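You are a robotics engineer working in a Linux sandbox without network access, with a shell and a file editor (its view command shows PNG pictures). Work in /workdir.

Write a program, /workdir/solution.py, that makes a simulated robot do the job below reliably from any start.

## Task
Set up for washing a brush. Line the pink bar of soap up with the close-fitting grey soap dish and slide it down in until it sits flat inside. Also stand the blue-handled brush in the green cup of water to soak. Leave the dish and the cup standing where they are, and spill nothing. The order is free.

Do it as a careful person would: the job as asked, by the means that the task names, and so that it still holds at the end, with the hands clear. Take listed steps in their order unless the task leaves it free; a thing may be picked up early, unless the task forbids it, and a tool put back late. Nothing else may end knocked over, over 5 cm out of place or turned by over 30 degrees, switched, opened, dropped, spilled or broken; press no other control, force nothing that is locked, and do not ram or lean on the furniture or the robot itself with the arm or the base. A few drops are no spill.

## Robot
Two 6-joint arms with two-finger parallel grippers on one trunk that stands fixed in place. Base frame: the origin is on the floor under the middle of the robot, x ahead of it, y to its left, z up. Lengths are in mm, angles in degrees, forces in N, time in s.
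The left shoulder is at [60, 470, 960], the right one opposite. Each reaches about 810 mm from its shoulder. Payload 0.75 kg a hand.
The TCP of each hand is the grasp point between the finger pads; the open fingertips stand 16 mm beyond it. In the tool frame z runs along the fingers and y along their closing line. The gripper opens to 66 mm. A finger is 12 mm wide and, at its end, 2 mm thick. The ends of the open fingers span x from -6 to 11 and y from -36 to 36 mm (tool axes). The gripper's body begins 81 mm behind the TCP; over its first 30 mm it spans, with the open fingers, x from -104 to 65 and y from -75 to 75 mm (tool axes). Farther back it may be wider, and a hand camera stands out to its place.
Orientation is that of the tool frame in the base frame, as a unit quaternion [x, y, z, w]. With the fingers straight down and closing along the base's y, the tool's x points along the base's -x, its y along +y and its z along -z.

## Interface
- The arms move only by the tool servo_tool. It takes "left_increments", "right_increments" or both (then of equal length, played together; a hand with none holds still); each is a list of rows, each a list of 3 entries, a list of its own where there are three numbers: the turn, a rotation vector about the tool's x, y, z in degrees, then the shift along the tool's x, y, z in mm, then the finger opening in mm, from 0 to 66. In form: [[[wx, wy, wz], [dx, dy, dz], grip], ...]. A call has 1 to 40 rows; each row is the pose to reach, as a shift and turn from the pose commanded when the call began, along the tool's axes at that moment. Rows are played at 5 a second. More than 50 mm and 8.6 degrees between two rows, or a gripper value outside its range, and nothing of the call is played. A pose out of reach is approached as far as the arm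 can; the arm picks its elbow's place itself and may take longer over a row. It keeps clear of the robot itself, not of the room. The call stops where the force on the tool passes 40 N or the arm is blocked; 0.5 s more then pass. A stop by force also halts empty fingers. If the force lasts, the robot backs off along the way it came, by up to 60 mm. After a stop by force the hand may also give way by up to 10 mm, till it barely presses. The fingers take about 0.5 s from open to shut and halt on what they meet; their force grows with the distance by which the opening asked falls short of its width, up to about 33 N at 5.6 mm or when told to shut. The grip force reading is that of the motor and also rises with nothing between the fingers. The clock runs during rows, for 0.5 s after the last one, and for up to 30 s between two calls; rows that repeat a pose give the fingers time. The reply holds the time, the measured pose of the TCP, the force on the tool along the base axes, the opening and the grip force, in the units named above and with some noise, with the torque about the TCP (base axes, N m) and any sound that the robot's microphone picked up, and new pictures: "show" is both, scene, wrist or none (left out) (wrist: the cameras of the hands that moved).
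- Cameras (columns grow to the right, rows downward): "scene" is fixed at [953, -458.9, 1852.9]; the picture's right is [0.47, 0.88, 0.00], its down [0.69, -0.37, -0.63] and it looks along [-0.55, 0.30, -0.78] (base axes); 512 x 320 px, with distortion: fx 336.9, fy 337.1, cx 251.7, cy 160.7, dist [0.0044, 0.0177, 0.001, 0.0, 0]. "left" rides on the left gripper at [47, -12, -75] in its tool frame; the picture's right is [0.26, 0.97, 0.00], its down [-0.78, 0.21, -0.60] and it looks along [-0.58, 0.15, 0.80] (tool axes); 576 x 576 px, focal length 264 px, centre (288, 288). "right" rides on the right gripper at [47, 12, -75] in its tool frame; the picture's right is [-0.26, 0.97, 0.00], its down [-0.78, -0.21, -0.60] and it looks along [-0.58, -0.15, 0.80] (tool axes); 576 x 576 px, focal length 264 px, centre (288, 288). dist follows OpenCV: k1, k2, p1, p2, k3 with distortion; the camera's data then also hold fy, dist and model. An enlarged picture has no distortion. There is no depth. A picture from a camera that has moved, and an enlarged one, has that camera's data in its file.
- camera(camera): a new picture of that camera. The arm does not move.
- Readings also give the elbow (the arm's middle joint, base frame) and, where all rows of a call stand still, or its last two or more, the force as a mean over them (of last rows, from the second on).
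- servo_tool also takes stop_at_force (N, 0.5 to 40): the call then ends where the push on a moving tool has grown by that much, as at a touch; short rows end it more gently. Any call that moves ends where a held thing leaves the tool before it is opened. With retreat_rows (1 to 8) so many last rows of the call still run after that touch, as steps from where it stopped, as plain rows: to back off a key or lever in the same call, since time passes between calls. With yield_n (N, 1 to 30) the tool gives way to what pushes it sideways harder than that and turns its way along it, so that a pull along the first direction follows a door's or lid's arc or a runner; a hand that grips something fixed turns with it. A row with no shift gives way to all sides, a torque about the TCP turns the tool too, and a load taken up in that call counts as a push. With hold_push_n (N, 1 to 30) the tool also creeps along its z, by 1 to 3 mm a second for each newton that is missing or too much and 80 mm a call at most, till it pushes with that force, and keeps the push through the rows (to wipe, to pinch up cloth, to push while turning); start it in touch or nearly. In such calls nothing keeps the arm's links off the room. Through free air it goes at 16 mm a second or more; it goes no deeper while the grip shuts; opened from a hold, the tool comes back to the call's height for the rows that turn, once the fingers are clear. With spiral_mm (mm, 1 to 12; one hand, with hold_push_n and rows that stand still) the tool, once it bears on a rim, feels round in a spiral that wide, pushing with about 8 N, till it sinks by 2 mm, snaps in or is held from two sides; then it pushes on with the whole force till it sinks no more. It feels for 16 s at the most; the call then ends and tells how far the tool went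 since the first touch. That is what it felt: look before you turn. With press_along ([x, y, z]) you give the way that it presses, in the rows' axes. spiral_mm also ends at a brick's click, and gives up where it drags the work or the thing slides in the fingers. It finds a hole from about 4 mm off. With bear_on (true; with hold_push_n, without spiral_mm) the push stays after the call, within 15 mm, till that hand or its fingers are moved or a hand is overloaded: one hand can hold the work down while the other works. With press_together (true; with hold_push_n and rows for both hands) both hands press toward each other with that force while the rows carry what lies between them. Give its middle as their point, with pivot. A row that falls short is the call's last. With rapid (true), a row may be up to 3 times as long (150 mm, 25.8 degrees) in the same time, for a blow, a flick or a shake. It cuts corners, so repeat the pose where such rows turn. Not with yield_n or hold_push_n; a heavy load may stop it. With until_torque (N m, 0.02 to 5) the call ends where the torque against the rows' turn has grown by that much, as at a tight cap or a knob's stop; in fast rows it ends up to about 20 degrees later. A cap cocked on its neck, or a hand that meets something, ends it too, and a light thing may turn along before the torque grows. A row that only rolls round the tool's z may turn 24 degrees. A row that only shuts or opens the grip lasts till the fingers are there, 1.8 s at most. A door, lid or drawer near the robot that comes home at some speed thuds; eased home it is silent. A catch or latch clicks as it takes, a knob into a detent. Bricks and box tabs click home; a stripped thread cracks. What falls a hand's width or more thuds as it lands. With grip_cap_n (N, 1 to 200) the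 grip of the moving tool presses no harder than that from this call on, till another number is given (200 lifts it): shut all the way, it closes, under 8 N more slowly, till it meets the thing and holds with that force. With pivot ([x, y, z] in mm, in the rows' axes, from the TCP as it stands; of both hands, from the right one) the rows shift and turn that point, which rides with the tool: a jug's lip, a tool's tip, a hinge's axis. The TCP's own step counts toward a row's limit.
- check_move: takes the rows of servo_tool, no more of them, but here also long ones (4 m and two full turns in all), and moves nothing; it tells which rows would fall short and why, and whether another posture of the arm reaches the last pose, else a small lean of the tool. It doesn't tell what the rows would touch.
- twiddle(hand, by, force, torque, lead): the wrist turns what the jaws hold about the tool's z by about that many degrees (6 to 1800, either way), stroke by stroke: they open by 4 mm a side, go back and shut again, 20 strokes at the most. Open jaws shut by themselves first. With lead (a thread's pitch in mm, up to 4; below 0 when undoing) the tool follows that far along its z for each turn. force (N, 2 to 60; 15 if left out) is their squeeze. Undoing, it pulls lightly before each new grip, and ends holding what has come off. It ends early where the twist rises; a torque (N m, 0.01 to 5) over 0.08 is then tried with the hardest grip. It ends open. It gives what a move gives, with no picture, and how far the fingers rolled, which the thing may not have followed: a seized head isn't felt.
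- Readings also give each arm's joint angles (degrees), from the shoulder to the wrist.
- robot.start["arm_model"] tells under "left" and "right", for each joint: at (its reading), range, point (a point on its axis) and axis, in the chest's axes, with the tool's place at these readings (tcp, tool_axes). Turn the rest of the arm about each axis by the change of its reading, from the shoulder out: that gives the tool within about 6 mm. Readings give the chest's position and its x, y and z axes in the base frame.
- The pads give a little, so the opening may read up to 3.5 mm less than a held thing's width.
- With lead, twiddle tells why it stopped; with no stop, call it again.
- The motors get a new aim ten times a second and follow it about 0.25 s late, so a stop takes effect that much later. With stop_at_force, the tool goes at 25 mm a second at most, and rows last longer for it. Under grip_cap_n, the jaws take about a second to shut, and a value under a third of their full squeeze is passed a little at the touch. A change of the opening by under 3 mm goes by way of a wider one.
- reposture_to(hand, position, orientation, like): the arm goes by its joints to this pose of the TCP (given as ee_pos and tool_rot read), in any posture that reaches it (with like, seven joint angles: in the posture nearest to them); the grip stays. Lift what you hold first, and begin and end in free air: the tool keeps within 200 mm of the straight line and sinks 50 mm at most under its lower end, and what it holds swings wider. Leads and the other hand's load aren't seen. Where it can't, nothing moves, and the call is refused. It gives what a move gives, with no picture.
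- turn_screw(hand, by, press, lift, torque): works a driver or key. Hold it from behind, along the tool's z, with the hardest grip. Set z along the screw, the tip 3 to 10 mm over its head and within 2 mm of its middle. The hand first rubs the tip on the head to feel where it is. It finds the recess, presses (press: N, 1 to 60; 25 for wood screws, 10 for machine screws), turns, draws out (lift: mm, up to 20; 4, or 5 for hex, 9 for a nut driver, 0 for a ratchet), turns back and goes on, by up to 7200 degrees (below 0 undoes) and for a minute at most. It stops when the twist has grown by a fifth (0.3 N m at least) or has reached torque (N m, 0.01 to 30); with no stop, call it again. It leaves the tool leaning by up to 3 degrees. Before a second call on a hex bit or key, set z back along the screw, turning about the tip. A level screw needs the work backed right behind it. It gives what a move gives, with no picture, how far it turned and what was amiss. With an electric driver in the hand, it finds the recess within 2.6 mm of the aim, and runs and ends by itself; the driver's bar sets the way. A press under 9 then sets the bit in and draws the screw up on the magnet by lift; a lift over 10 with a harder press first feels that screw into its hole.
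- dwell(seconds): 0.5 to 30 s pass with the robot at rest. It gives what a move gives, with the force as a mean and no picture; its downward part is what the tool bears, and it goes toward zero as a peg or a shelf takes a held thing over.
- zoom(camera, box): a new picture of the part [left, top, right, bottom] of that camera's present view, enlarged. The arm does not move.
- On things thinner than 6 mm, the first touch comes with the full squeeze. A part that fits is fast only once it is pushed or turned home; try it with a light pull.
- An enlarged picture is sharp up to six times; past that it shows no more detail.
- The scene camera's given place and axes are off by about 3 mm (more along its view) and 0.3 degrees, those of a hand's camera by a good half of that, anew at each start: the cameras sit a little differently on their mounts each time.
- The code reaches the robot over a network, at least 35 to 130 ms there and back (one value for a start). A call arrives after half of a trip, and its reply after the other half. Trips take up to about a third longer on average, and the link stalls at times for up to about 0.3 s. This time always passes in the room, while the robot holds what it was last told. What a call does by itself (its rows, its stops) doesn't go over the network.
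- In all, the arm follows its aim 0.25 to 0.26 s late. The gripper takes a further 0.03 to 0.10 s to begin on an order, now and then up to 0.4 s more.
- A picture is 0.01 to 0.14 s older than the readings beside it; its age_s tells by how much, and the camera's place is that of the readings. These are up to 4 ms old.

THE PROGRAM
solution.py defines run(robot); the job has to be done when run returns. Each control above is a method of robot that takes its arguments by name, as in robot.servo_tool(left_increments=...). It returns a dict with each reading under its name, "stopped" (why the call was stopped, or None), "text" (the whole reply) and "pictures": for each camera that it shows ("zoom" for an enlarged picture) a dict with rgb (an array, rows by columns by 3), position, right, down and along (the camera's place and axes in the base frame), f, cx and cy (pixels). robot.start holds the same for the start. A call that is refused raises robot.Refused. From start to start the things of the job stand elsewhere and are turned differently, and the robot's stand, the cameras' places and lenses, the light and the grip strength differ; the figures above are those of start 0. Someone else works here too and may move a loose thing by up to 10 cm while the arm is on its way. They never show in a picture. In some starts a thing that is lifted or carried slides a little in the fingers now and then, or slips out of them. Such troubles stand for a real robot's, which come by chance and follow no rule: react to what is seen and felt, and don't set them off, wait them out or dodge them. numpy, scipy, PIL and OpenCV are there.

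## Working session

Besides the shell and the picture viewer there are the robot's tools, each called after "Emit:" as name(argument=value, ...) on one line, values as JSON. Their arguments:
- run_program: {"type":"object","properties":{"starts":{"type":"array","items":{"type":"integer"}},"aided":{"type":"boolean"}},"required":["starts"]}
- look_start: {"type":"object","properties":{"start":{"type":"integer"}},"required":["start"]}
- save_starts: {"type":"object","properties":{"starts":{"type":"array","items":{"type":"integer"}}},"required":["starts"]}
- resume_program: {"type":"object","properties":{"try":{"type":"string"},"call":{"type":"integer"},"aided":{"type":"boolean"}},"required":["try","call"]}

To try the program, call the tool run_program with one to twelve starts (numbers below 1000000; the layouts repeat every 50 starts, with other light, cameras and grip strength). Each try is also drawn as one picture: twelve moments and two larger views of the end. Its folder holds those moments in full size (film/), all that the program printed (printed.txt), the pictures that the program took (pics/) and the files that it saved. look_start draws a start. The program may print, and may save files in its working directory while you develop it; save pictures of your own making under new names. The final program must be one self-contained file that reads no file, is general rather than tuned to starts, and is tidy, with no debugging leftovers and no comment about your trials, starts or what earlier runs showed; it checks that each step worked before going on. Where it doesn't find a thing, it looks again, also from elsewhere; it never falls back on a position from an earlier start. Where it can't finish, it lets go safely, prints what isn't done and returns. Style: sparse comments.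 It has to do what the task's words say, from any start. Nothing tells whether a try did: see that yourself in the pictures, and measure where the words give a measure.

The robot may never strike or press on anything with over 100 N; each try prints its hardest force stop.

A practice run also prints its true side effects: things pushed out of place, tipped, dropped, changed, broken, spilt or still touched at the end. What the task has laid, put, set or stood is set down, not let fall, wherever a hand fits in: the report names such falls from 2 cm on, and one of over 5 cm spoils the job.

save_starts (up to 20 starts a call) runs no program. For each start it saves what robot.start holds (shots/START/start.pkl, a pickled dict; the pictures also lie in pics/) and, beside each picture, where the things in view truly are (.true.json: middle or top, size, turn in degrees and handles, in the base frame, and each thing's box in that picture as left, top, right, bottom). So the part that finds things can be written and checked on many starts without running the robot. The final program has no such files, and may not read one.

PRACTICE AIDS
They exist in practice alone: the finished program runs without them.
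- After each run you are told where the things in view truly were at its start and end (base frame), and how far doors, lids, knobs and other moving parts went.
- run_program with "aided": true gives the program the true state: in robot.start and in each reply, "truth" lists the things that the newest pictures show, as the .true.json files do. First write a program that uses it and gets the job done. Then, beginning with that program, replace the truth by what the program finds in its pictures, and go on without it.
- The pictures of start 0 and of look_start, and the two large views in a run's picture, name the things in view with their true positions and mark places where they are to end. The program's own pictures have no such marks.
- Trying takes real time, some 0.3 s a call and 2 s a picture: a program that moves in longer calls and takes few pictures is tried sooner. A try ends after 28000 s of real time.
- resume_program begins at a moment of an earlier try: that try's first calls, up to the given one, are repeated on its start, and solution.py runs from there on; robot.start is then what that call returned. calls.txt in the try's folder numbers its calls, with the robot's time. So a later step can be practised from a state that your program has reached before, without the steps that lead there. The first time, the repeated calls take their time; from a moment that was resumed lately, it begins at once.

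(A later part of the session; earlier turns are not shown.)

Emit:
run_program(starts=[1,2,3,5,6,7,9,12])

```text
start 1: the program ran to its end; ended at 128 s after 207 calls; force stops 0; side effects: soap is still touched; picture: runs/009_start1/film.png
truly, at the start (base frame, mm): brush soap middle [563.0, -288.0, 875.0], turned -6.0 degrees; soap dish top [538.0, -132.0, 870.0], turned -61.0 degrees; blue flat brush middle [400.0, -2.0, 866.0], turned -70.0 degrees; mixing cup middle [472.0, 303.0, 910.0], turned -165.0 degrees; blue flat brush bristles middle [437.0, -100.0, 864.0], turned to 0.4 degrees (shut 0.0, open 55.0); soap dish middle [538.0, -132.0, 872.0], turned -61.0 degrees
truly, at the end (base frame, mm): brush soap middle [564.0, -285.0, 948.0], turned -6.0 degrees; soap dish top [538.0, -132.0, 870.0], turned -61.0 degrees; blue flat brush middle [400.0, -2.0, 866.0], turned -70.0 degrees; mixing cup middle [472.0, 303.0, 910.0], turned -165.0 degrees; soap dish middle [538.0, -132.0, 872.0], turned -61.0 degrees; blue flat brush bristles middle [437.0, -100.0, 864.0], turned to 0.4 degrees (shut 0.0, open 55.0); clear plastic wrapper middle [798.0, -266.0, 871.0], its own corners [[790.0, -158.0, 860.0], [701.0, -315.0, 863.0], [807.0, -374.0, 860.0], [895.0, -221.0, 860.0]], 87% lying open; black canvas label middle [876.0, -325.0, 861.0], its own corners [[889.0, -236.0, 868.0], [806.0, -384.0, 860.0], [862.0, -415.0, 860.0], [945.0, -267.0, 869.0]], 100% lying open
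truly, parts that move: blue flat brush bristles turns from 0 (shut) to 55 (open) degrees: 0.4 at the start, 0.4 to 0.4 on the way, 0.4 at the end; mist bottle button slides from 0 (shut) to 6 (open) mm: -0 at the start, -0 to -0 on the way, -0 at the end
 dish [(0.25, [485.0, 277.0], 42)]
   #184 t114.3 follow left miss [ 0.0 -0.4  0.0  2.4 -2.0 -1.0] lag [ 0.04  1.02 -0.44  0.33  0.48  0.22] q [-43.7  32.0  34.5 -13.0 106.5 -46.7] F 7 gap 66.1
   #185 hand left located True err [ 0.2  0.9  3.1 -7.2 -6.8 -0.2] mount [ 42.4 -11.9 -72.1] at [ 389.7   82.0 1108.6] 1.9s
Trying again: the dish is not to be seen.
   #187 hand right located True err [ 0.4 -4.4  1.6 -2.7 -0.2 17.8] mount [ 45.1  13.2 -75.3] at [ 553.6 -290.4  952.9] 1.4s
   #188 fit soap v1 sup 0.86 vis 0.83 [ 560.7 -289.5  948.1] yaw -5.9 pitch 2.0 roll -15.8 d [ 1.1  0.5  0.2  0.1  0.0 -0.1]
   #188 inhand [-6.0 -1.4 -6.0] yaw 179.1 pitch 13.0 roll -16.3
   #189 detect dish [(0.45, [535.0, -137.0], 119), (0.0, [439.0, -88.0], 0)]
   #189 fit dish v1 sup 0.44 vis 0.75 [ 534.3 -137.7  860.0] yaw 119.9 pitch -0.0 roll 0.0 d [ 0.0  0.0  0.7 -0.3  0.6  0.0]
   #199 detect dish [(0.46, [326.0, -316.0], 90)]
   #199 detect dish [(0.2, [459.0, -63.0], 110), (0.56, [510.0, -132.0], 30)]
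   #199 detect dish [(0.43, [535.0, -138.0], 119)]
   #200 detect dish [(0.43, [535.0, -138.0], 119), (0.0, [437.0, -79.0], 0)]
   #200 fit dish v1 sup 0.43 vis 0.75 [ 534.4 -137.6  860.0] yaw 118.7 pitch -0.0 roll 0.0 d [ 0.0  0.0 -0.5 -0.3  0.4  0.0]
   #201 detect dish [(0.37, [309.0, -333.0], 0)]
   #201 fit dish v1 sup 0.00 vis 0.00 [ 534.6 -137.1  860.0] yaw 119.2 pitch -0.0 roll 0.0 d [0.0 0.0 0.0 0.0 0.0 0.0]
   #202 detect dish [(0.47, [535.0, -137.0], 119), (0.0, [438.0, -89.0], 0)]
   #202 fit dish v1 sup 0.47 vis 0.75 [ 534.7 -137.5  860.0] yaw 119.1 pitch -0.0 roll 0.0 d [ 0.0  0.0 -0.1 -0.3  0.1  0.0]
   #203 t122.1 follow left miss [-0.3 -0.2  0.1 -0.7 -0.7  1.4] lag [ 0.14 -0.06  0.93  0.01 -0.35 -0.01] q [-19.3  10.6  67.5  -4.8 115.0 -17.9] F 22 gap 66.1
   #204 hand left located True err [ 0.7  0.1  3.2 -6.8 -8.6  0.1] mount [ 42.4 -11.8 -72.2] at [ 389.7  327.5 1111.7] 2.0s
   #204 detect dish [(0.3, [484.0, 277.0], 40)]
   #205 t125.9 follow left miss [ 0.1 -0.4 -0.0  1.0 -1.8 -1.6] lag [-0.02  0.37  0.56  0.28  0.03  0.06] q [-43.7  31.5  35.4 -13.1 106.0 -46.5] F 2 gap 66.1
   #206 hand left located True err [ 0.1  0.9  3.1 -7.3 -6.9 -0.6] mount [ 42.4 -11.9 -72.1] at [ 388.6   82.3 1107.8] 1.6s
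Trying again: the dish is not to be seen.
Not done: the soap is not in the dish.
Not done: the brush is not in the cup.
cpu 30 calls 207
.
.
.
.
.
.
.
.
.
.
.
.
.
.
.
.
.
.
.
.
.
.
.
.
.
.
.
.
.
.
.
.
.
.
.
.
.
.
.
.
.
.
.
.
.
.
.
.
.
.
.
.
.
.
.
.
.
.
.
.

start 2: the program ran to its end; ended at 423 s after 347 calls; force stops 0; side effects: none; picture: runs/009_start2/film.png
truly, at the start (base frame, mm): brush soap middle [457.0, -263.0, 875.0], turned 29.0 degrees; soap dish top [529.0, -86.0, 870.0], turned -139.0 degrees; blue flat brush middle [487.0, 33.0, 866.0], turned -168.0 degrees; mixing cup middle [520.0, 174.0, 910.0], turned -138.0 degrees; blue flat brush bristles middle [384.0, 11.0, 864.0], turned to 0.4 degrees (shut 0.0, open 55.0); soap dish middle [529.0, -86.0, 872.0], turned -139.0 degrees
truly, at the end (base frame, mm): brush soap middle [530.0, -83.0, 884.0], turned 40.0 degrees; soap dish top [529.0, -86.0, 870.0], turned -139.0 degrees; blue flat brush middle [487.0, 33.0, 866.0], turned -168.0 degrees; mixing cup middle [520.0, 174.0, 910.0], turned -138.0 degrees; soap dish middle [529.0, -86.0, 872.0], turned -139.0 degrees; blue flat brush bristles middle [384.0, 11.0, 864.0], turned to 0.4 degrees (shut 0.0, open 55.0); clear plastic wrapper middle [797.0, -216.0, 871.0], its own corners [[790.0, -108.0, 860.0], [701.0, -265.0, 863.0], [807.0, -324.0, 860.0], [895.0, -171.0, 860.0]], 87% lying open; wide flat brush bristles middle [683.0, -384.0, 866.0], turned to 0.6 degrees (shut 0.0, open 55.0); black canvas label middle [876.0, -275.0, 861.0], its own corners [[889.0, -186.0, 868.0], [806.0, -334.0, 860.0], [862.0, -366.0, 860.0], [945.0, -217.0, 869.0]], 100% lying open; wide flat brush middle [670.0, -498.0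, 866.0], turned 83.0 degrees
truly, parts that move: blue flat brush bristles turns from 0 (shut) to 55 (open) degrees: 0.4 at the start, 0.4 to 0.4 on the way, 0.4 at the end; wide flat brush bristles turns from 0 (shut) to 55 (open) degrees: 0.6 at the start, 0.6 to 0.6 on the way, 0.6 at the end
ll 4.5
   #334 fit dish v2 sup 0.93 vis 0.91 [529.4 -88.0 860.0] yaw 41.1 pitch -0.0 roll 0.0 d [ 0.0  0.0  0.4 -0.2  0.2  0.0]
   #335 t406.8 follow right miss [ 0.1 -0.0 -0.1  0.7 -0.8 -1.6] lag [ 0.08  0.54  0.24 -0.05  0.06 -0.26] q [39.2 47.4 46.6 -0.4 73.2 -2.4] F 7 gap 53.6
   #336 t408.2 follow right miss [-0.3  0.4 -0.2 -1.1 -2.4 -4.9] lag [-0.18  0.58  0.58  0.20  0.10 -0.26] q [39.2 47.5 46.9 -0.4 73.5 -2.4] F 29 gap 53.6
   #337 t409.7 follow right miss [-0.3  0.3 -0.2  0.0 -1.0 -1.6] lag [-0.24  0.88  0.00  0.23  0.55 -0.26] q [39.2 47.8 45.8 -0.4 74.0 -2.4] F 28 gap 53.6
   #338 t411.3 follow right miss [-0.3 -0.0 -0.1 -1.1  0.1  1.9] lag [ 0.00  3.36 -0.03 -0.04  0.64  0.04] q [39.5 47.4 46.0 -0.7 74.1 -2.1] F 18 gap 53.6
   #339 hand right located True err [-3.0 -2.6  0.6 -1.6 -0.7 -1.1] mount [ 44.8  12.9 -74.4] at [526.3 -88.7 905.8] 2.2s
   #340 fit soap v1 sup 0.80 vis 0.84 [528.4 -88.2 895.6] yaw 40.8 pitch 0.4 roll -0.4 d [-0.1  0.4 -0.3 -0.1 -0.1  0.3]
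   #340 inhand [ -0.4  -0.1 -10.5] yaw -1.4 pitch 13.1 roll 4.4
   #340 fit dish v2 sup 0.87 vis 0.97 [529.0 -87.5 860.0] yaw 40.4 pitch -0.0 roll 0.0 d [ 0.0  0.0 -0.7  0.0  0.7  0.0]
   #341 t414.2 follow right miss [ 0.2 -0.5 -0.2  0.7  0.6  5.9] lag [ 0.14  2.96 -0.24 -0.21  0.69 -0.00] q [39.4 47.0 47.7 -0.6 71.8 -1.6] F 24 gap 53.6
   #342 grip right 62 gap 61.6 force 0.1
   #343 t418.9 follow right miss [ 0.1  0.2 -0.2  0.6  0.0 -1.2] lag [ 0.04  0.79 -0.07  0.09  0.46 -0.13] q [39.3 47.1 35.6 -0.3 83.3 -1.5] F 30 gap 61.6
   #344 t420.5 follow right miss [ 0.5 -0.6 -0.1  0.6  0.3  2.7] lag [-0.09  2.75  0.74 -0.00 -0.34  0.13] q [39.4 46.3 36.5 -0.5 82.5 -1.6] F 36 gap 61.6
   #345 t422.1 follow right miss [ 0.1 -0.1 -0.1  0.0 -0.1 -0.1] lag [-0.09  0.51  0.50 -0.00  0.08  0.13] q [39.4 46.7 36.3 -0.5 82.9 -1.6] F 16 gap 61.6
#345 RELEASED
   #346 hand right located True err [-3.0 -2.3 -0.1 -1.5  0.2 -0.1] mount [ 44.8  12.9 -74.4] at [527.5 -86.4 965.7] 1.9s
   #347 fit soap v2 sup 0.71 vis 2.00 [527.4 -85.6 889.4] yaw 39.9 pitch -3.4 roll -5.9 d [-5.9 -3.4 -0.6  0.1  2.5  4.4]
   #347 fit soap v2 sup 0.70 vis 2.00 [527.4 -85.6 889.4] yaw -140.0 pitch 3.4 roll 5.8 d [ 5.8  3.4 -0.6 -0.1 -2.5  4.4]
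#347 HOME? soap True [ 0.1  2.5 29.4] yaw -0.5 pitch -3.4 roll -5.9
Not done: the soap is not in the dish.
Not done: the brush is not in the cup.
cpu 47 calls 347
.
.
.
.
.
.
.
.
.
.
.
.
.
.
.
.
.
.
.
.
.
.
.
.
.
.
.
.
.
.
.
.
.
.
.
.
.
.
.
.
.
.
.
.
.
.
.
.
.
.
.
.
.
.
.
.
.
.
.
.

start 3: the program ran to its end; ended at 476 s after 407 calls; force stops 0; side effects: none; picture: runs/009_start3/film.png
truly, at the start (base frame, mm): brush soap middle [437.0, -225.0, 875.0], turned -174.0 degrees; soap dish top [522.0, -4.0, 870.0], turned -97.0 degrees; blue flat brush middle [432.0, 129.0, 866.0], turned 22.0 degrees; mixing cup middle [438.0, 237.0, 910.0], turned -14.0 degrees; blue flat brush bristles middle [529.0, 169.0, 864.0], turned to 0.4 degrees (shut 0.0, open 55.0); soap dish middle [522.0, -4.0, 872.0], turned -97.0 degrees
truly, at the end (base frame, mm): brush soap middle [525.0, -5.0, 884.0], turned -93.0 degrees; soap dish top [525.0, -4.0, 870.0], turned -93.0 degrees; blue flat brush middle [432.0, 129.0, 866.0], turned 22.0 degrees; mixing cup middle [438.0, 237.0, 910.0], turned -14.0 degrees; soap dish middle [525.0, -4.0, 872.0], turned -93.0 degrees; blue flat brush bristles middle [529.0, 169.0, 864.0], turned to 0.4 degrees (shut 0.0, open 55.0); clear plastic wrapper middle [798.0, -166.0, 871.0], its own corners [[790.0, -58.0, 860.0], [701.0, -215.0, 863.0], [807.0, -274.0, 860.0], [895.0, -121.0, 860.0]], 87% lying open; black canvas label middle [876.0, -225.0, 861.0], its own corners [[889.0, -136.0, 868.0], [806.0, -284.0, 860.0], [862.0, -315.0, 860.0], [945.0, -167.0, 869.0]], 100% lying open
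truly, parts that move: blue flat brush bristles turns from 0 (shut) to 55 (open) degrees: 0.4 at the start, 0.4 to 0.4 on the way, 0.4 at the end; wide flat brush bristles turns from 0 (shut) to 55 (open) degrees: 0.6 at the start, 0.6 to 0.6 on the way, 0.6 at the end
ted True err [ 1.1  2.4 -3.3 -0.0 -5.2 -4.3] mount [ 48.4  11.7 -79.1] at [524.2 -20.4 906.0] 2.4s
   #396 fit soap v1 sup 0.79 vis 0.76 [524.9 -10.2 905.6] yaw 88.1 pitch -0.5 roll -0.2 d [ 0.0 -0.6  0.1 -0.1  0.0  0.1]
   #396 inhand [-7.9  0.3 -6.5] yaw -179.1 pitch 36.2 roll -0.0
   #396 fit dish v2 sup 0.77 vis 0.82 [523.4  -9.7 860.0] yaw 87.5 pitch -0.0 roll 0.0 d [ 0.0  0.0 -0.5  0.0  0.8  0.0]
   #397 t463.5 follow right miss [ 0.1  0.2 -0.1  0.3  0.3  3.6] lag [-0.15  0.82 -0.21 -0.11  0.52 -0.05] q [ 36.6  51.8  44.7  30.4  63.1 117.0] F 3 gap 53.3
   #398 t464.9 follow right miss [ 0.1  0.0 -0.2  0.3  0.6  2.3] lag [-0.15  0.82 -0.45 -0.08  0.64  0.31] q [ 36.6  51.8  44.9  30.4  62.8 116.9] F 7 gap 53.3
   #399 t466.3 follow right miss [-0.4  0.1 -0.3 -0.2 -0.7 -4.8] lag [-0.05  0.82  0.35 -0.35 -0.06  0.30] q [ 36.7  51.8  46.0  30.1  61.9 116.7] F 11 gap 53.3
   #400 t467.7 follow right miss [-0.2 -0.3 -0.2  0.7 -0.2 -3.3] lag [ 0.15  0.92  0.72 -0.46 -0.39  0.16] q [ 36.7  51.9  45.7  30.1  61.8 116.5] F 1 gap 53.3
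   #401 hand right located True err [ 0.9  2.4 -3.4  0.1 -5.0 -4.6] mount [ 48.4  11.7 -79.1] at [523.4 -19.9 890.9] 2.3s
   #402 fit soap v1 sup 0.92 vis 0.75 [524.3  -9.2 891.1] yaw 87.0 pitch 2.2 roll -0.4 d [-0.2  1.9 -0.1  0.5 -0.0  0.8]
   #402 inhand [-8.8  0.3 -6.1] yaw -179.2 pitch 38.1 roll -0.3
   #402 fit dish v2 sup 0.79 vis 1.00 [523.0  -9.3 860.0] yaw 86.6 pitch -0.0 roll 0.0 d [ 0.0  0.0 -0.9  0.3  0.5  0.0]
   #403 t471.5 follow right miss [-0.3  0.1 -0.1 -0.7  0.0  0.7] lag [ 0.20  3.05 -0.05 -0.76  0.45  0.65] q [ 36.3  50.9  49.4  33.1  59.0 114.2] F 32 gap 53.3
   #404 grip right 62 gap 62.3 force 0.1
   #405 t475.5 follow right miss [-0.1  0.2  0.2 -0.6 -0.5  0.3] lag [ 0.06  3.10  0.48 -0.18  0.19 -0.21] q [ 36.1  49.1  40.2  30.7  68.6 120.3] F 9 gap 62.3
#405 RELEASED
   #406 hand right located True err [ 1.1  2.6 -3.2  0.1 -4.5 -4.4] mount [ 48.4  11.7 -79.1] at [521.3 -20.0 951.8] 2.6s
   #407 fit soap v2 sup 0.81 vis 1.65 [523.2 -12.6 888.9] yaw 85.3 pitch -9.4 roll 8.4 d [ 8.4 -9.5 -0.6 -3.2 -0.4  3.9]
   #407 fit soap v2 sup 0.81 vis 1.65 [523.2 -12.6 888.9] yaw -94.7 pitch 9.5 roll -8.4 d [-8.4  9.5 -0.6  3.2  0.4  3.9]
#407 HOME? soap False [-3.2 -0.4 28.9] yaw -1.4 pitch -9.4 roll 8.4
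Not done: the soap is not in the dish.
Not done: the brush is not in the cup.
cpu 52 calls 407
.
.
.
.
.
.
.
.
.
.
.
.
.
.
.
.
.
.
.
.
.
.
.
.
.
.
.
.
.
.
.
.
.
.
.
.
.
.
.
.
.
.
.
.
.
.
.
.
.
.
.
.
.
.
.
.
.
.
.
.

start 5: the program ran to its end; ended at 384 s after 316 calls; force stops 0; side effects: none; picture: runs/009_start5/film.png
truly, at the start (base frame, mm): brush soap middle [422.0, -210.0, 875.0], turned 1.0 degrees; soap dish top [456.0, -32.0, 870.0], turned -124.0 degrees; blue flat brush middle [432.0, 232.0, 866.0], turned -126.0 degrees; mixing cup middle [557.0, 167.0, 910.0], turned -104.0 degrees; blue flat brush bristles middle [371.0, 147.0, 864.0], turned to 0.4 degrees (shut 0.0, open 55.0); soap dish middle [456.0, -32.0, 872.0], turned -124.0 degrees
truly, at the end (base frame, mm): brush soap middle [450.0, -28.0, 884.0], turned 53.0 degrees; soap dish top [456.0, -31.0, 870.0], turned -124.0 degrees; blue flat brush middle [432.0, 232.0, 866.0], turned -126.0 degrees; mixing cup middle [557.0, 167.0, 910.0], turned -104.0 degrees; soap dish middle [456.0, -31.0, 872.0], turned -124.0 degrees; blue flat brush bristles middle [371.0, 147.0, 864.0], turned to 0.4 degrees (shut 0.0, open 55.0); clear plastic wrapper middle [797.0, -166.0, 871.0], its own corners [[790.0, -58.0, 860.0], [701.0, -215.0, 863.0], [807.0, -274.0, 860.0], [895.0, -121.0, 860.0]], 87% lying open
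truly, parts that move: blue flat brush bristles turns from 0 (shut) to 55 (open) degrees: 0.4 at the start, 0.4 to 0.4 on the way, 0.4 at the end; wide flat brush bristles turns from 0 (shut) to 55 (open) degrees: 0.6 at the start, 0.6 to 0.6 on the way, 0.6 at the end
6 d [ 9.8 -3.8  4.5  3.8  5.4 11.9]
   #300 t363.2 follow right miss [ 0.4 -0.1 -0.4  1.1 -0.6  1.7] lag [ 0.04  2.65  0.07 -0.16  0.25  0.11] q [ 43.3  36.8  60.3  15.8  65.4 -13.8] F 14 gap 65.8
   #301 t364.9 follow right miss [-0.3 -0.1  0.1 -0.1 -2.2  0.6] lag [-0.18  0.48  0.46 -0.05 -0.08 -0.03] q [ 43.3  36.8  60.4  15.4  65.9 -14.0] F 7 gap 65.8
   #302 t366.3 follow right miss [ 0.2 -0.0 -0.2 -0.7 -0.4  0.8] lag [-0.14  0.40  0.67 -0.05  0.21 -0.35] q [ 43.4  36.9  60.4  15.8  65.6 -14.0] F 16 gap 65.8
   #303 hand right located True err [-2.0 -0.1 -1.7 -3.0 -1.5 -3.6] mount [ 43.4  11.5 -74.9] at [447.9 -33.7 939.0] 2.0s
   #304 fit soap v2 sup 0.69 vis 1.68 [449.8 -31.0 885.9] yaw 51.1 pitch -4.7 roll 10.8 d [ 1.2 -0.6 -0.5  0.1 -0.0 -1.0]
   #305 t369.1 follow right miss [-0.4 -0.1  0.1  0.4 -0.0  1.7] lag [ 0.22  2.89 -0.83 -0.69  1.05  0.32] q [ 43.2  36.8  62.6  16.6  62.5 -14.1] F 22 gap 65.8
   #306 t370.5 follow right miss [ 0.2 -0.1 -0.3 -0.9  0.4 -2.0] lag [ 0.24  2.71  0.08 -0.40  0.11  0.22] q [ 43.1  36.5  64.1  17.3  61.0 -14.4] F 28 gap 65.8
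   #307 t372.1 follow right miss [ 0.1 -0.1 -0.1  0.6 -1.9 -2.4] lag [-0.04  0.32  1.24  0.13 -0.64 -0.08] q [ 42.8  36.5  64.1  17.3  61.2 -14.7] F 24 gap 65.8
   #308 t373.5 follow right miss [ 0.1  0.0 -0.1 -0.3 -0.1 -1.5] lag [-0.07  0.34  1.40  0.08 -0.79 -0.28] q [ 43.1  36.6  63.8  17.2  61.4 -14.4] F 17 gap 65.8
   #309 hand right located True err [-1.9 -0.1 -1.7 -3.3 -1.6 -3.6] mount [ 43.3  11.6 -74.7] at [449.2 -33.8 925.7] 1.9s
   #310 fit soap v2 sup 0.81 vis 1.59 [449.8 -30.9 885.7] yaw 52.1 pitch -3.5 roll 8.4 d [-2.3  1.3  0.8  0.1  0.1 -0.2]
   #311 t376.8 follow right miss [ 0.1 -0.0 -0.1  1.4 -0.6 -0.8] lag [-0.18  0.52 -0.25  0.02  0.41  0.18] q [ 43.8  39.1  65.1  14.8  58.4 -14.9] F 9 gap 65.8
   #312 hand right located True err [-1.8 -0.2 -1.6 -3.5 -2.0 -3.5] mount [ 43.3  11.6 -74.7] at [450.9 -34.1 893.4] 1.5s
   #313 fit soap v2 sup 0.75 vis 1.35 [449.5 -31.2 885.1] yaw 52.6 pitch -1.2 roll 5.2 d [-3.2  2.4  0.2 -0.4 -0.1 -0.6]
   #314 grip right 0 gap 53.5 force 26.7
   STOPPED 315 stopped in row 10 (right hand): the held thing left the tool; the commanded pose is now the measured one
Trying again: it slipped out.
   #316 grip right 44 gap 43.8 force 0.0
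Not done: the soap is not in the dish.
Not done: the brush is not in the cup.
cpu 33 calls 316
.
.
.
.
.
.
.
.
.
.
.
.
.
.
.
.
.
.
.
.
.
.
.
.
.
.
.
.
.
.
.
.
.
.
.
.
.
.
.
.
.
.
.
.
.
.
.
.
.
.
.
.
.
.
.
.
.
.
.
.

start 6: the program ran to its end; ended at 415 s after 316 calls; force stops 0; side effects: none; picture: runs/009_start6/film.png
truly, at the start (base frame, mm): brush soap middle [402.0, -241.0, 875.0], turned 137.0 degrees; soap dish top [542.0, -8.0, 870.0], turned -161.0 degrees; blue flat brush middle [391.0, 263.0, 866.0], turned -105.0 degrees; mixing cup middle [516.0, 301.0, 910.0], turned 5.0 degrees; blue flat brush bristles middle [363.0, 162.0, 864.0], turned to 0.4 degrees (shut 0.0, open 55.0); soap dish middle [542.0, -8.0, 872.0], turned -161.0 degrees
truly, at the end (base frame, mm): brush soap middle [543.0, -7.0, 884.0], turned 24.0 degrees; soap dish top [543.0, -13.0, 870.0], turned -159.0 degrees; blue flat brush middle [391.0, 263.0, 866.0], turned -105.0 degrees; mixing cup middle [516.0, 301.0, 910.0], turned 5.0 degrees; soap dish middle [543.0, -13.0, 872.0], turned -159.0 degrees; blue flat brush bristles middle [363.0, 162.0, 864.0], turned to 0.4 degrees (shut 0.0, open 55.0); clear plastic wrapper middle [798.0, -216.0, 871.0], its own corners [[790.0, -108.0, 860.0], [701.0, -265.0, 863.0], [807.0, -324.0, 860.0], [895.0, -171.0, 860.0]], 87% lying open; wide flat brush bristles middle [683.0, -384.0, 866.0], turned to 0.6 degrees (shut 0.0, open 55.0); black canvas label middle [876.0, -275.0, 861.0], its own corners [[889.0, -186.0, 868.0], [806.0, -334.0, 860.0], [862.0, -365.0, 860.0], [945.0, -217.0, 869.0]], 100% lying open; blue canvas middle [972.0, 0.0, 878.0], turned -49.0 degrees
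truly, parts that move: blue flat brush bristles turns from 0 (shut) to 55 (open) degrees: 0.4 at the start, 0.4 to 0.4 on the way, 0.4 at the end; wide flat brush bristles turns from 0 (shut) to 55 (open) degrees: 0.6 at the start, 0.6 to 0.6 on the way, 0.6 at the end
  75.5   44.3 -142.5] at [533.6 -14.0 943.9] 2.0s
   #301 fit soap v2 sup 0.87 vis 1.75 [548.5  -7.6 888.0] yaw 24.8 pitch 5.1 roll 4.5 d [ 0.7  0.7  0.1 -0.1 -0.1 -0.3]
   #302 t395.5 follow right miss [-0.4  0.5 -0.1 -1.0 -0.7 -4.1] lag [ 0.17  0.62  0.20 -0.00  0.32  0.02] q [  43.1   41.1   44.8   -6.4   65.3 -159.1] F 23 gap 65.5
   #303 t397.1 follow right miss [ 0.0  0.3 -0.1  0.1 -0.4 -1.4] lag [0.07 3.02 0.50 0.10 0.30 0.00] q [  43.0   41.0   44.5   -6.3   65.2 -159.2] F 8 gap 65.5
   #304 t398.4 follow right miss [-0.1  0.1 -0.1  0.1 -0.4  1.3] lag [-0.08  3.06  0.12  0.11  0.63  0.03] q [  43.1   41.0   44.1   -6.5   65.5 -159.2] F 8 gap 65.5
   #305 t399.8 follow right miss [-0.0 -0.0 -0.2 -0.6  0.3  2.1] lag [ 0.02  2.99 -0.22 -0.18  0.85  0.26] q [  43.2   40.9   44.1   -6.6   65.5 -159.0] F 10 gap 65.5
   #306 hand right located True err [  0.5   0.1  -0.1  -2.6  34.8 -66.3] mount [  73.9   43.2 -138.0] at [537.2 -13.5 934.7] 2.2s
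   #307 fit soap v2 sup 0.85 vis 1.75 [548.4  -7.6 888.0] yaw 24.8 pitch 4.7 roll 4.5 d [-0.1 -0.4 -0.0 -0.1  0.0  0.0]
   #308 t403.5 follow right miss [ 0.3 -0.3  0.2  1.0  1.0  2.3] lag [ 0.02  0.52 -0.35  0.19  0.54 -0.44] q [  43.2   40.8   51.8   -7.1   57.2 -158.2] F 8 gap 65.5
   #309 hand right located True err [  0.5  -0.0  -0.1  -4.1  38.5 -70.2] mount [  76.3   46.6 -141.9] at [537.9  -7.9 892.7] 2.0s
   #310 fit soap v2 sup 0.86 vis 1.62 [548.2  -7.5 887.6] yaw 24.7 pitch 4.7 roll 3.8 d [-0.7 -0.0 -0.1 -0.1  0.1 -0.4]
   #311 grip right 0 gap 0.0 force 16.5
   #312 grip right 66 gap 66.1 force 0.0
Trying again: the fingers missed it.
   #313 t411.4 follow right miss [-0.1  0.3  0.1 -1.1 -0.4 -8.4] lag [ 0.11  0.49  1.93 -0.02 -1.10  0.15] q [  43.1   40.9   46.7   -6.6   62.9 -158.9] F 21 gap 66.1
   #314 t412.7 follow right miss [-0.2 -0.2 -0.1  0.4 -0.8  4.6] lag [-0.14  0.43  0.72 -0.08  0.00  0.05] q [  43.1   40.9   44.3   -6.9   64.9 -159.0] F 31 gap 66.1
   #315 t414.1 follow right miss [ 0.2 -0.2  0.0  0.4  0.8 -1.3] lag [-0.07  0.48  0.27 -0.02  0.07 -0.23] q [  43.2   41.0   45.4   -6.7   63.5 -158.9] F 10 gap 66.1
   #316 t415.4 follow right miss [ 0.1  0.1  0.0  0.7 -0.8 -1.0] lag [-0.04  0.48  1.03  0.28 -0.30 -0.43] q [  43.0   41.0   45.1   -6.4   64.1 -159.1] F 21 gap 66.1
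Not done: the soap is not in the dish.
Not done: the brush is not in the cup.
cpu 37 calls 316
.
.
.
.
.
.
.
.
.
.
.
.
.
.
.
.
.
.
.
.
.
.
.
.
.
.
.
.
.
.
.
.
.
.
.
.
.
.
.
.
.
.
.
.
.
.
.
.
.
.
.
.
.
.
.
.
.
.
.
.

start 7: the program ran to its end; ended at 309 s after 272 calls; force stops 0; side effects: soap is still touched; picture: runs/009_start7/film.png
truly, at the start (base frame, mm): brush soap middle [510.0, -222.0, 875.0], turned 87.0 degrees; soap dish top [461.0, -47.0, 870.0], turned 148.0 degrees; blue flat brush middle [388.0, 292.0, 866.0], turned -76.0 degrees; mixing cup middle [531.0, 249.0, 910.0], turned 53.0 degrees; blue flat brush bristles middle [413.0, 190.0, 864.0], turned to 0.4 degrees (shut 0.0, open 55.0); soap dish middle [461.0, -47.0, 872.0], turned 148.0 degrees; wide flat brush middle [620.0, -448.0, 866.0], turned 83.0 degrees
truly, at the end (base frame, mm): brush soap middle [461.0, -49.0, 926.0], turned -36.0 degrees; soap dish top [461.0, -51.0, 870.0], turned 149.0 degrees; blue flat brush middle [388.0, 292.0, 866.0], turned -76.0 degrees; mixing cup middle [531.0, 249.0, 910.0], turned 53.0 degrees; soap dish middle [461.0, -51.0, 872.0], turned 149.0 degrees; blue flat brush bristles middle [413.0, 190.0, 864.0], turned to 0.4 degrees (shut 0.0, open 55.0); clear plastic wrapper middle [748.0, -166.0, 871.0], its own corners [[740.0, -58.0, 860.0], [651.0, -215.0, 863.0], [757.0, -274.0, 860.0], [845.0, -121.0, 860.0]], 87% lying open; wide flat brush bristles middle [633.0, -334.0, 866.0], turned to 0.6 degrees (shut 0.0, open 55.0); wide flat brush middle [620.0, -448.0, 866.0], turned 83.0 degrees; black canvas label middle [826.0, -225.0, 861.0], its own corners [[839.0, -136.0, 868.0], [756.0, -284.0, 860.0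], [812.0, -315.0, 860.0], [895.0, -167.0, 869.0]], 100% lying open
truly, parts that move: blue flat brush bristles turns from 0 (shut) to 55 (open) degrees: 0.4 at the start, 0.4 to 0.4 on the way, 0.4 at the end; wide flat brush bristles turns from 0 (shut) to 55 (open) degrees: 0.6 at the start, 0.6 to 0.6 on the way, 0.6 at the end; mist bottle button slides from 0 (shut) to 6 (open) mm: -0 at the start, -0 to -0 on the way, -0 at the end
ow left miss [-0.6  0.0  0.1  0.9 -0.4  2.4] lag [ 0.31  3.04  0.36 -0.34 -0.06  0.52] q [-49.2  39.4  59.7 -13.6  45.8 163.2] F 29 gap 52.8
   #262 hand left located True err [  1.5  -1.1  -1.7   4.9 -13.4  -5.7] mount [ 46.1 -13.8 -72.1] at [462.5 -56.4 941.5] 2.2s
   #263 fit soap v1 sup 0.84 vis 0.83 [467.4 -65.4 932.5] yaw 147.6 pitch 0.6 roll 0.4 d [-0.0  0.4  0.1  0.2 -0.0 -0.0]
   #263 inhand [ -2.8   1.3 -13.3] yaw 1.3 pitch -29.1 roll -18.2
   #263 fit dish v2 sup 0.81 vis 0.77 [464.9 -63.8 860.0] yaw 148.1 pitch -0.0 roll 0.0 d [ 0.0  0.0  0.6  2.1 -0.2  0.0]
   #264 t301.1 follow left miss [-0.1  0.1 -0.0 -0.5 -1.0  0.2] lag [ 0.21  0.47  0.26 -0.24  0.04  0.30] q [-49.5  40.3  62.6 -14.1  42.6 163.6] F 3 gap 52.8
   #265 hand left located True err [  1.4  -1.0  -1.7   4.4 -13.6  -5.6] mount [ 46.1 -13.8 -72.1] at [459.0 -56.1 916.4] 2.3s
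   #266 fit soap v1 sup 0.95 vis 0.83 [463.7 -64.7 907.5] yaw 148.7 pitch 1.0 roll 0.1 d [-0.2  1.0  0.7  0.3 -0.1  0.2]
   #266 inhand [ -2.6   1.3 -13.0] yaw 1.6 pitch -27.9 roll -18.7
   #266 fit dish v2 sup 0.51 vis 0.86 [464.5 -64.5 860.0] yaw 144.9 pitch -0.0 roll 0.0 d [ 0.0  0.0 -3.1  0.1  0.8  0.0]
   #267 t303.6 follow left miss [ 0.2  0.1  0.3  0.6  1.2 -3.0] lag [-0.11  0.62  0.70  0.15  0.03 -0.02] q [-48.5  42.5  61.5 -17.4  43.8 169.6] F 16 gap 52.8
   #268 t305.2 follow left miss [ 0.3 -0.1  0.1 -0.6 -0.0 -1.7] lag [ 0.07  3.12  0.78  0.52 -0.04 -0.26] q [-48.7  42.4  61.4 -17.2  43.9 169.5] F 9 gap 52.8
   #269 t306.6 follow left miss [ 0.0  0.2 -0.0 -0.7 -0.5 -0.4] lag [-0.15  3.16  0.76  0.34  0.03 -0.06] q [-48.6  42.4  61.3 -17.7  44.1 169.9] F 8 gap 52.8
   #270 hand left located True err [  1.3  -1.1  -1.7   4.6 -13.8  -5.3] mount [ 46.1 -13.8 -72.1] at [460.0 -56.4 903.0] 2.0s
   #271 fit soap v1 sup 0.78 vis 0.83 [464.3 -65.4 894.6] yaw 144.1 pitch -2.4 roll 0.8 d [ 0.7 -2.3 -0.8 -0.3 -0.2  0.7]
   #271 inhand [ -3.2   1.4 -12.5] yaw 1.7 pitch -30.4 roll -17.7
   #271 fit dish v2 sup 0.41 vis 1.17 [464.9 -65.5 860.0] yaw 145.5 pitch -0.0 roll 0.0 d [ 0.0  0.0  0.6 -1.0  0.6  0.0]
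Trying again: the dish is not where it was.
   #272 t309.2 follow left miss [0.1 0.2 0.2 0.8 0.7 0.1] lag [-0.05  3.26  0.48  0.12  0.29  0.02] q [-48.5  41.0  57.4 -16.0  49.3 167.3] F 9 gap 52.8
Not done: the soap is not in the dish.
Not done: the brush is not in the cup.
cpu 42 calls 272
.
.
.
.
.
.
.
.
.
.
.
.
.
.
.
.
.
.
.
.
.
.
.
.
.
.
.
.
.
.
.
.
.
.
.
.
.
.
.
.
.
.
.
.
.
.
.
.
.
.
.
.
.
.
.
.
.
.
.
.

start 9: the program ran to its end; ended at 366 s after 306 calls; force stops 0; side effects: none; picture: runs/009_start9/film.png
truly, at the start (base frame, mm): brush soap middle [457.0, -349.0, 875.0], turned 163.0 degrees; soap dish top [428.0, -146.0, 870.0], turned -169.0 degrees; blue flat brush middle [468.0, -13.0, 866.0], turned 163.0 degrees; mixing cup middle [507.0, 128.0, 910.0], turned -130.0 degrees; soap dish middle [428.0, -146.0, 872.0], turned -169.0 degrees; blue flat brush bristles middle [368.0, 18.0, 864.0], turned to 0.4 degrees (shut 0.0, open 55.0)
truly, at the end (base frame, mm): brush soap middle [430.0, -147.0, 884.0], turned 9.0 degrees; soap dish top [428.0, -146.0, 870.0], turned -169.0 degrees; blue flat brush middle [468.0, -13.0, 866.0], turned 163.0 degrees; mixing cup middle [507.0, 128.0, 910.0], turned -130.0 degrees; soap dish middle [428.0, -146.0, 872.0], turned -169.0 degrees; blue flat brush bristles middle [368.0, 18.0, 864.0], turned to 0.4 degrees (shut 0.0, open 55.0); clear plastic wrapper middle [798.0, -266.0, 871.0], its own corners [[790.0, -158.0, 860.0], [701.0, -315.0, 863.0], [807.0, -374.0, 860.0], [895.0, -221.0, 860.0]], 87% lying open; wide flat brush bristles middle [683.0, -434.0, 866.0], turned to 0.6 degrees (shut 0.0, open 55.0); wide flat brush middle [670.0, -548.0, 866.0], turned 83.0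 degrees
truly, parts that move: blue flat brush bristles turns from 0 (shut) to 55 (open) degrees: 0.4 at the start, 0.4 to 0.4 on the way, 0.4 at the end; wide flat brush bristles turns from 0 (shut) to 55 (open) degrees: 0.6 at the start, 0.6 to 0.6 on the way, 0.6 at the end
3] yaw 10.4 pitch -0.1 roll 0.2 d [ 0.2 -0.1  0.3  0.0  0.0 -0.0]
   #294 inhand [ -5.6  -1.2 -10.8] yaw -0.3 pitch -6.8 roll 11.3
   #294 fit dish v2 sup 0.72 vis 0.65 [ 424.8 -148.6  860.0] yaw 9.4 pitch -0.0 roll 0.0 d [ 0.0  0.0 -0.9 -0.5 -0.4  0.0]
   #295 t352.1 follow right miss [ 0.3 -0.3  0.1  1.1  1.3  1.2] lag [ 0.12  0.56 -0.33 -0.04  0.38 -0.37] q [43.7 42.8 55.6 -7.5 94.8 33.9] F 8 gap 53.5
   #296 t353.8 follow right miss [ 0.3 -0.1 -0.1  0.1  1.0  0.3] lag [ 0.15  2.98 -0.18  0.13  0.18 -0.23] q [43.7 42.7 56.0 -7.3 94.6 34.1] F 31 gap 53.5
   #297 hand right located True err [ 2.3  0.1 -1.3 -6.5  1.5  1.9] mount [ 48.4  11.5 -73.9] at [ 431.2 -142.8  904.0] 2.0s
   #298 fit soap v1 sup 0.90 vis 0.84 [ 425.1 -146.8  895.3] yaw 9.4 pitch 0.7 roll -0.6 d [-0.7  0.9  0.4  0.2  0.2  1.0]
   #298 inhand [-5.5 -1.2 -9.8] yaw 0.3 pitch -6.0 roll 10.5
   #298 fit dish v2 sup 0.83 vis 0.65 [ 424.9 -147.8  860.0] yaw 10.2 pitch -0.0 roll 0.0 d [0.0 0.0 0.9 0.2 0.8 0.0]
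   #299 t356.4 follow right miss [ 0.2 -0.2 -0.2  0.6  0.7  3.1] lag [ 0.17  2.86 -0.65  0.23  0.73  0.18] q [43.7 41.9 58.6 -7.3 91.6 33.8] F 29 gap 53.5
   #300 grip right 62 gap 62.5 force 0.1
   #301 t360.6 follow right miss [ 0.3 -0.1 -0.0 -0.5  0.2  1.5] lag [ 0.07  2.70  0.85  0.29 -0.23 -0.07] q [ 43.6  39.6  50.1  -7.6 101.9  32.3] F 10 gap 62.5
   #302 t362.0 follow right miss [ 0.3 -0.4 -0.2  0.5 -0.1  3.2] lag [ 0.07  0.30  0.60  0.24 -0.09 -0.15] q [ 43.6  39.6  49.8  -7.7 102.1  32.5] F 8 gap 62.5
   #303 t363.4 follow right miss [ 0.3 -0.5 -0.1  0.9  0.1  0.9] lag [ 0.07  0.22 -0.06  0.24 -0.03  0.04] q [ 43.6  39.7  50.1  -7.7 101.6  32.5] F 11 gap 62.5
   #304 t364.8 follow right miss [-0.1 -0.0 -0.1  0.5  0.1 -1.1] lag [ 0.07  0.51  0.55  0.24 -0.08  0.10] q [ 43.6  40.1  49.9  -7.7 102.0  32.5] F 22 gap 62.5
#304 RELEASED
   #305 hand right located True err [ 2.4  0.2 -1.1 -6.5  0.5  2.0] mount [ 48.4  11.5 -73.9] at [ 431.8 -145.4  960.0] 2.1s
   #306 fit soap v2 sup 0.73 vis 1.90 [ 425.1 -149.9  887.0] yaw 9.3 pitch -0.7 roll 0.2 d [ 0.2 -0.7 -0.9 -0.1 -2.1  2.0]
   #306 fit soap v2 sup 0.72 vis 1.90 [ 425.1 -149.8  887.1] yaw -170.7 pitch 0.8 roll -0.2 d [-0.2  0.8 -0.9  0.1  2.1  2.1]
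#306 HOME? soap True [-0.1 -2.1 27.0] yaw -0.9 pitch -0.7 roll 0.2
Not done: the soap is not in the dish.
Not done: the brush is not in the cup.
cpu 41 calls 306
.
.
.
.
.
.
.
.
.
.
.
.
.
.
.
.
.
.
.
.
.
.
.
.
.
.
.
.
.
.
.
.
.
.
.
.
.
.
.
.
.
.
.
.
.
.
.
.
.
.
.
.
.
.
.
.
.
.
.
.

start 12: the program ran to its end; ended at 379 s after 306 calls; force stops 0; side effects: none; picture: runs/009_start12/film.png
truly, at the start (base frame, mm): brush soap middle [458.0, -185.0, 875.0], turned -164.0 degrees; soap dish top [500.0, -70.0, 870.0], turned 0.0 degrees; blue flat brush middle [501.0, 59.0, 866.0], turned 147.0 degrees; mixing cup middle [542.0, 326.0, 910.0], turned -148.0 degrees; blue flat brush bristles middle [412.0, 115.0, 864.0], turned to 0.4 degrees (shut 0.0, open 55.0); soap dish middle [500.0, -70.0, 872.0], turned 0.0 degrees
truly, at the end (base frame, mm): brush soap middle [503.0, -62.0, 884.0], turned 179.0 degrees; soap dish top [502.0, -59.0, 870.0], turned -1.0 degrees; blue flat brush middle [501.0, 59.0, 866.0], turned 147.0 degrees; mixing cup middle [542.0, 326.0, 910.0], turned -148.0 degrees; soap dish middle [502.0, -59.0, 872.0], turned -1.0 degrees; blue flat brush bristles middle [412.0, 115.0, 864.0], turned to 0.4 degrees (shut 0.0, open 55.0); clear plastic wrapper middle [748.0, -216.0, 871.0], its own corners [[740.0, -108.0, 860.0], [651.0, -265.0, 863.0], [757.0, -324.0, 860.0], [845.0, -171.0, 860.0]], 87% lying open; black canvas label middle [826.0, -275.0, 861.0], its own corners [[839.0, -186.0, 868.0], [756.0, -334.0, 860.0], [812.0, -365.0, 860.0], [895.0, -217.0, 869.0]], 100% lying open
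truly, parts that move: blue flat brush bristles turns from 0 (shut) to 55 (open) degrees: 0.4 at the start, 0.4 to 0.4 on the way, 0.4 at the end; wide flat brush bristles turns from 0 (shut) to 55 (open) degrees: 0.6 at the start, 0.6 to 0.6 on the way, 0.6 at the end; mist bottle button slides from 0 (shut) to 6 (open) mm: -0 at the start, -0 to -0 on the way, -0 at the end
-2.5] lag [ 0.16  2.63  1.27  0.12 -0.53  0.14] q [  50.8   52.0   36.7  -20.3   88.0 -128.6] F 8 gap 52.8
   #295 t366.6 follow right miss [-0.3  0.2 -0.1 -0.1 -1.2 -0.3] lag [ 0.09  0.50  0.90  0.23 -0.15 -0.06] q [  50.7   52.3   35.7  -20.5   88.5 -128.8] F 11 gap 52.8
   #296 t368.0 follow right miss [-0.1  0.0 -0.1  0.5 -0.3  0.4] lag [-0.20  0.70  0.51  0.04  0.05 -0.20] q [  50.7   52.5   35.3  -20.5   88.5 -128.8] F 31 gap 52.8
   #297 hand right located True err [-1.3 -3.8 -0.3  9.0 -3.3 -6.1] mount [ 42.1  12.8 -84.8] at [494.4 -63.7 914.3] 1.8s
   #298 fit soap v1 sup 0.89 vis 0.79 [504.0 -66.9 910.0] yaw -179.0 pitch 3.9 roll -8.1 d [-5.3  0.8  1.1  0.3  0.3  1.7]
   #298 inhand [-7.2  1.8 -8.1] yaw 3.6 pitch -17.6 roll -19.4
   #298 fit dish v2 sup 0.64 vis 1.50 [503.5 -66.7 860.0] yaw -1.7 pitch -0.0 roll 0.0 d [ 0.0  0.0  0.2 -0.5 -0.6  0.0]
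   #299 t370.5 follow right miss [ 0.2  0.2 -0.1  0.1  0.4  0.1] lag [-0.28  0.54  0.47  0.46 -0.09 -0.19] q [  51.6   54.2   35.6  -23.1   88.1 -128.2] F 22 gap 52.8
   #300 hand right located True err [-1.3 -4.0 -0.0  8.9 -3.2 -5.4] mount [ 42.1  12.8 -84.8] at [493.5 -62.9 899.2] 1.4s
   #301 fit soap v1 sup 0.91 vis 0.79 [502.6 -66.0 895.5] yaw -178.5 pitch 7.1 roll -7.7 d [-2.4  2.1 -0.1  0.5 -0.2  0.3]
   #301 inhand [-6.8  1.7 -7.5] yaw 2.7 pitch -15.7 roll -21.6
   #301 fit dish v2 sup 0.69 vis 1.50 [503.1 -66.4 860.0] yaw -2.1 pitch -0.0 roll 0.0 d [ 0.0  0.0 -0.3 -0.5  0.3  0.0]
   #302 t373.0 follow right miss [ 0.3 -0.7  0.2  1.4  0.3  5.2] lag [-0.18 -0.07  0.86 -0.06 -0.53  0.10] q [  51.7   54.5   36.1  -23.6   87.4 -128.9] F 14 gap 52.8
   #303 grip right 62 gap 61.8 force 0.1
   #304 t377.8 follow right miss [-0.0  0.0 -0.1 -0.2  0.1 -0.5] lag [-0.23  2.71  1.04  0.33 -0.35  0.13] q [  51.8   48.5   35.9  -23.9   89.0 -131.3] F 7 gap 61.8
#304 RELEASED
   #305 hand right located True err [-1.1 -3.7 -0.3  9.2 -2.7 -5.2] mount [ 42.1  12.8 -84.8] at [493.6 -63.6 957.2] 2.0s
   #306 fit soap v2 sup 0.85 vis 1.94 [506.0 -69.3 888.6] yaw -0.3 pitch 6.4 roll 1.6 d [ 1.5  6.4  1.7  3.0 -2.8  3.6]
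   #306 fit soap v2 sup 0.85 vis 1.94 [506.0 -69.3 888.6] yaw 179.7 pitch -6.4 roll -1.5 d [-1.4 -6.5  1.7 -3.0  2.8  3.6]
#306 HOME? soap True [ 3.0 -2.8 28.6] yaw 1.8 pitch 6.4 roll 1.6
Not done: the soap is not in the dish.
Not done: the brush is not in the cup.
cpu 35 calls 306
.
.
.
.
.
.
.
.
.
.
.
.
.
.
.
.
.
.
.
.
.
.
.
.
.
.
.
.
.
.
.
.
.
.
.
.
.
.
.
.
.
.
.
.
.
.
.
.
.
.
.
.
.
.
.
.
.
.
.
.
```

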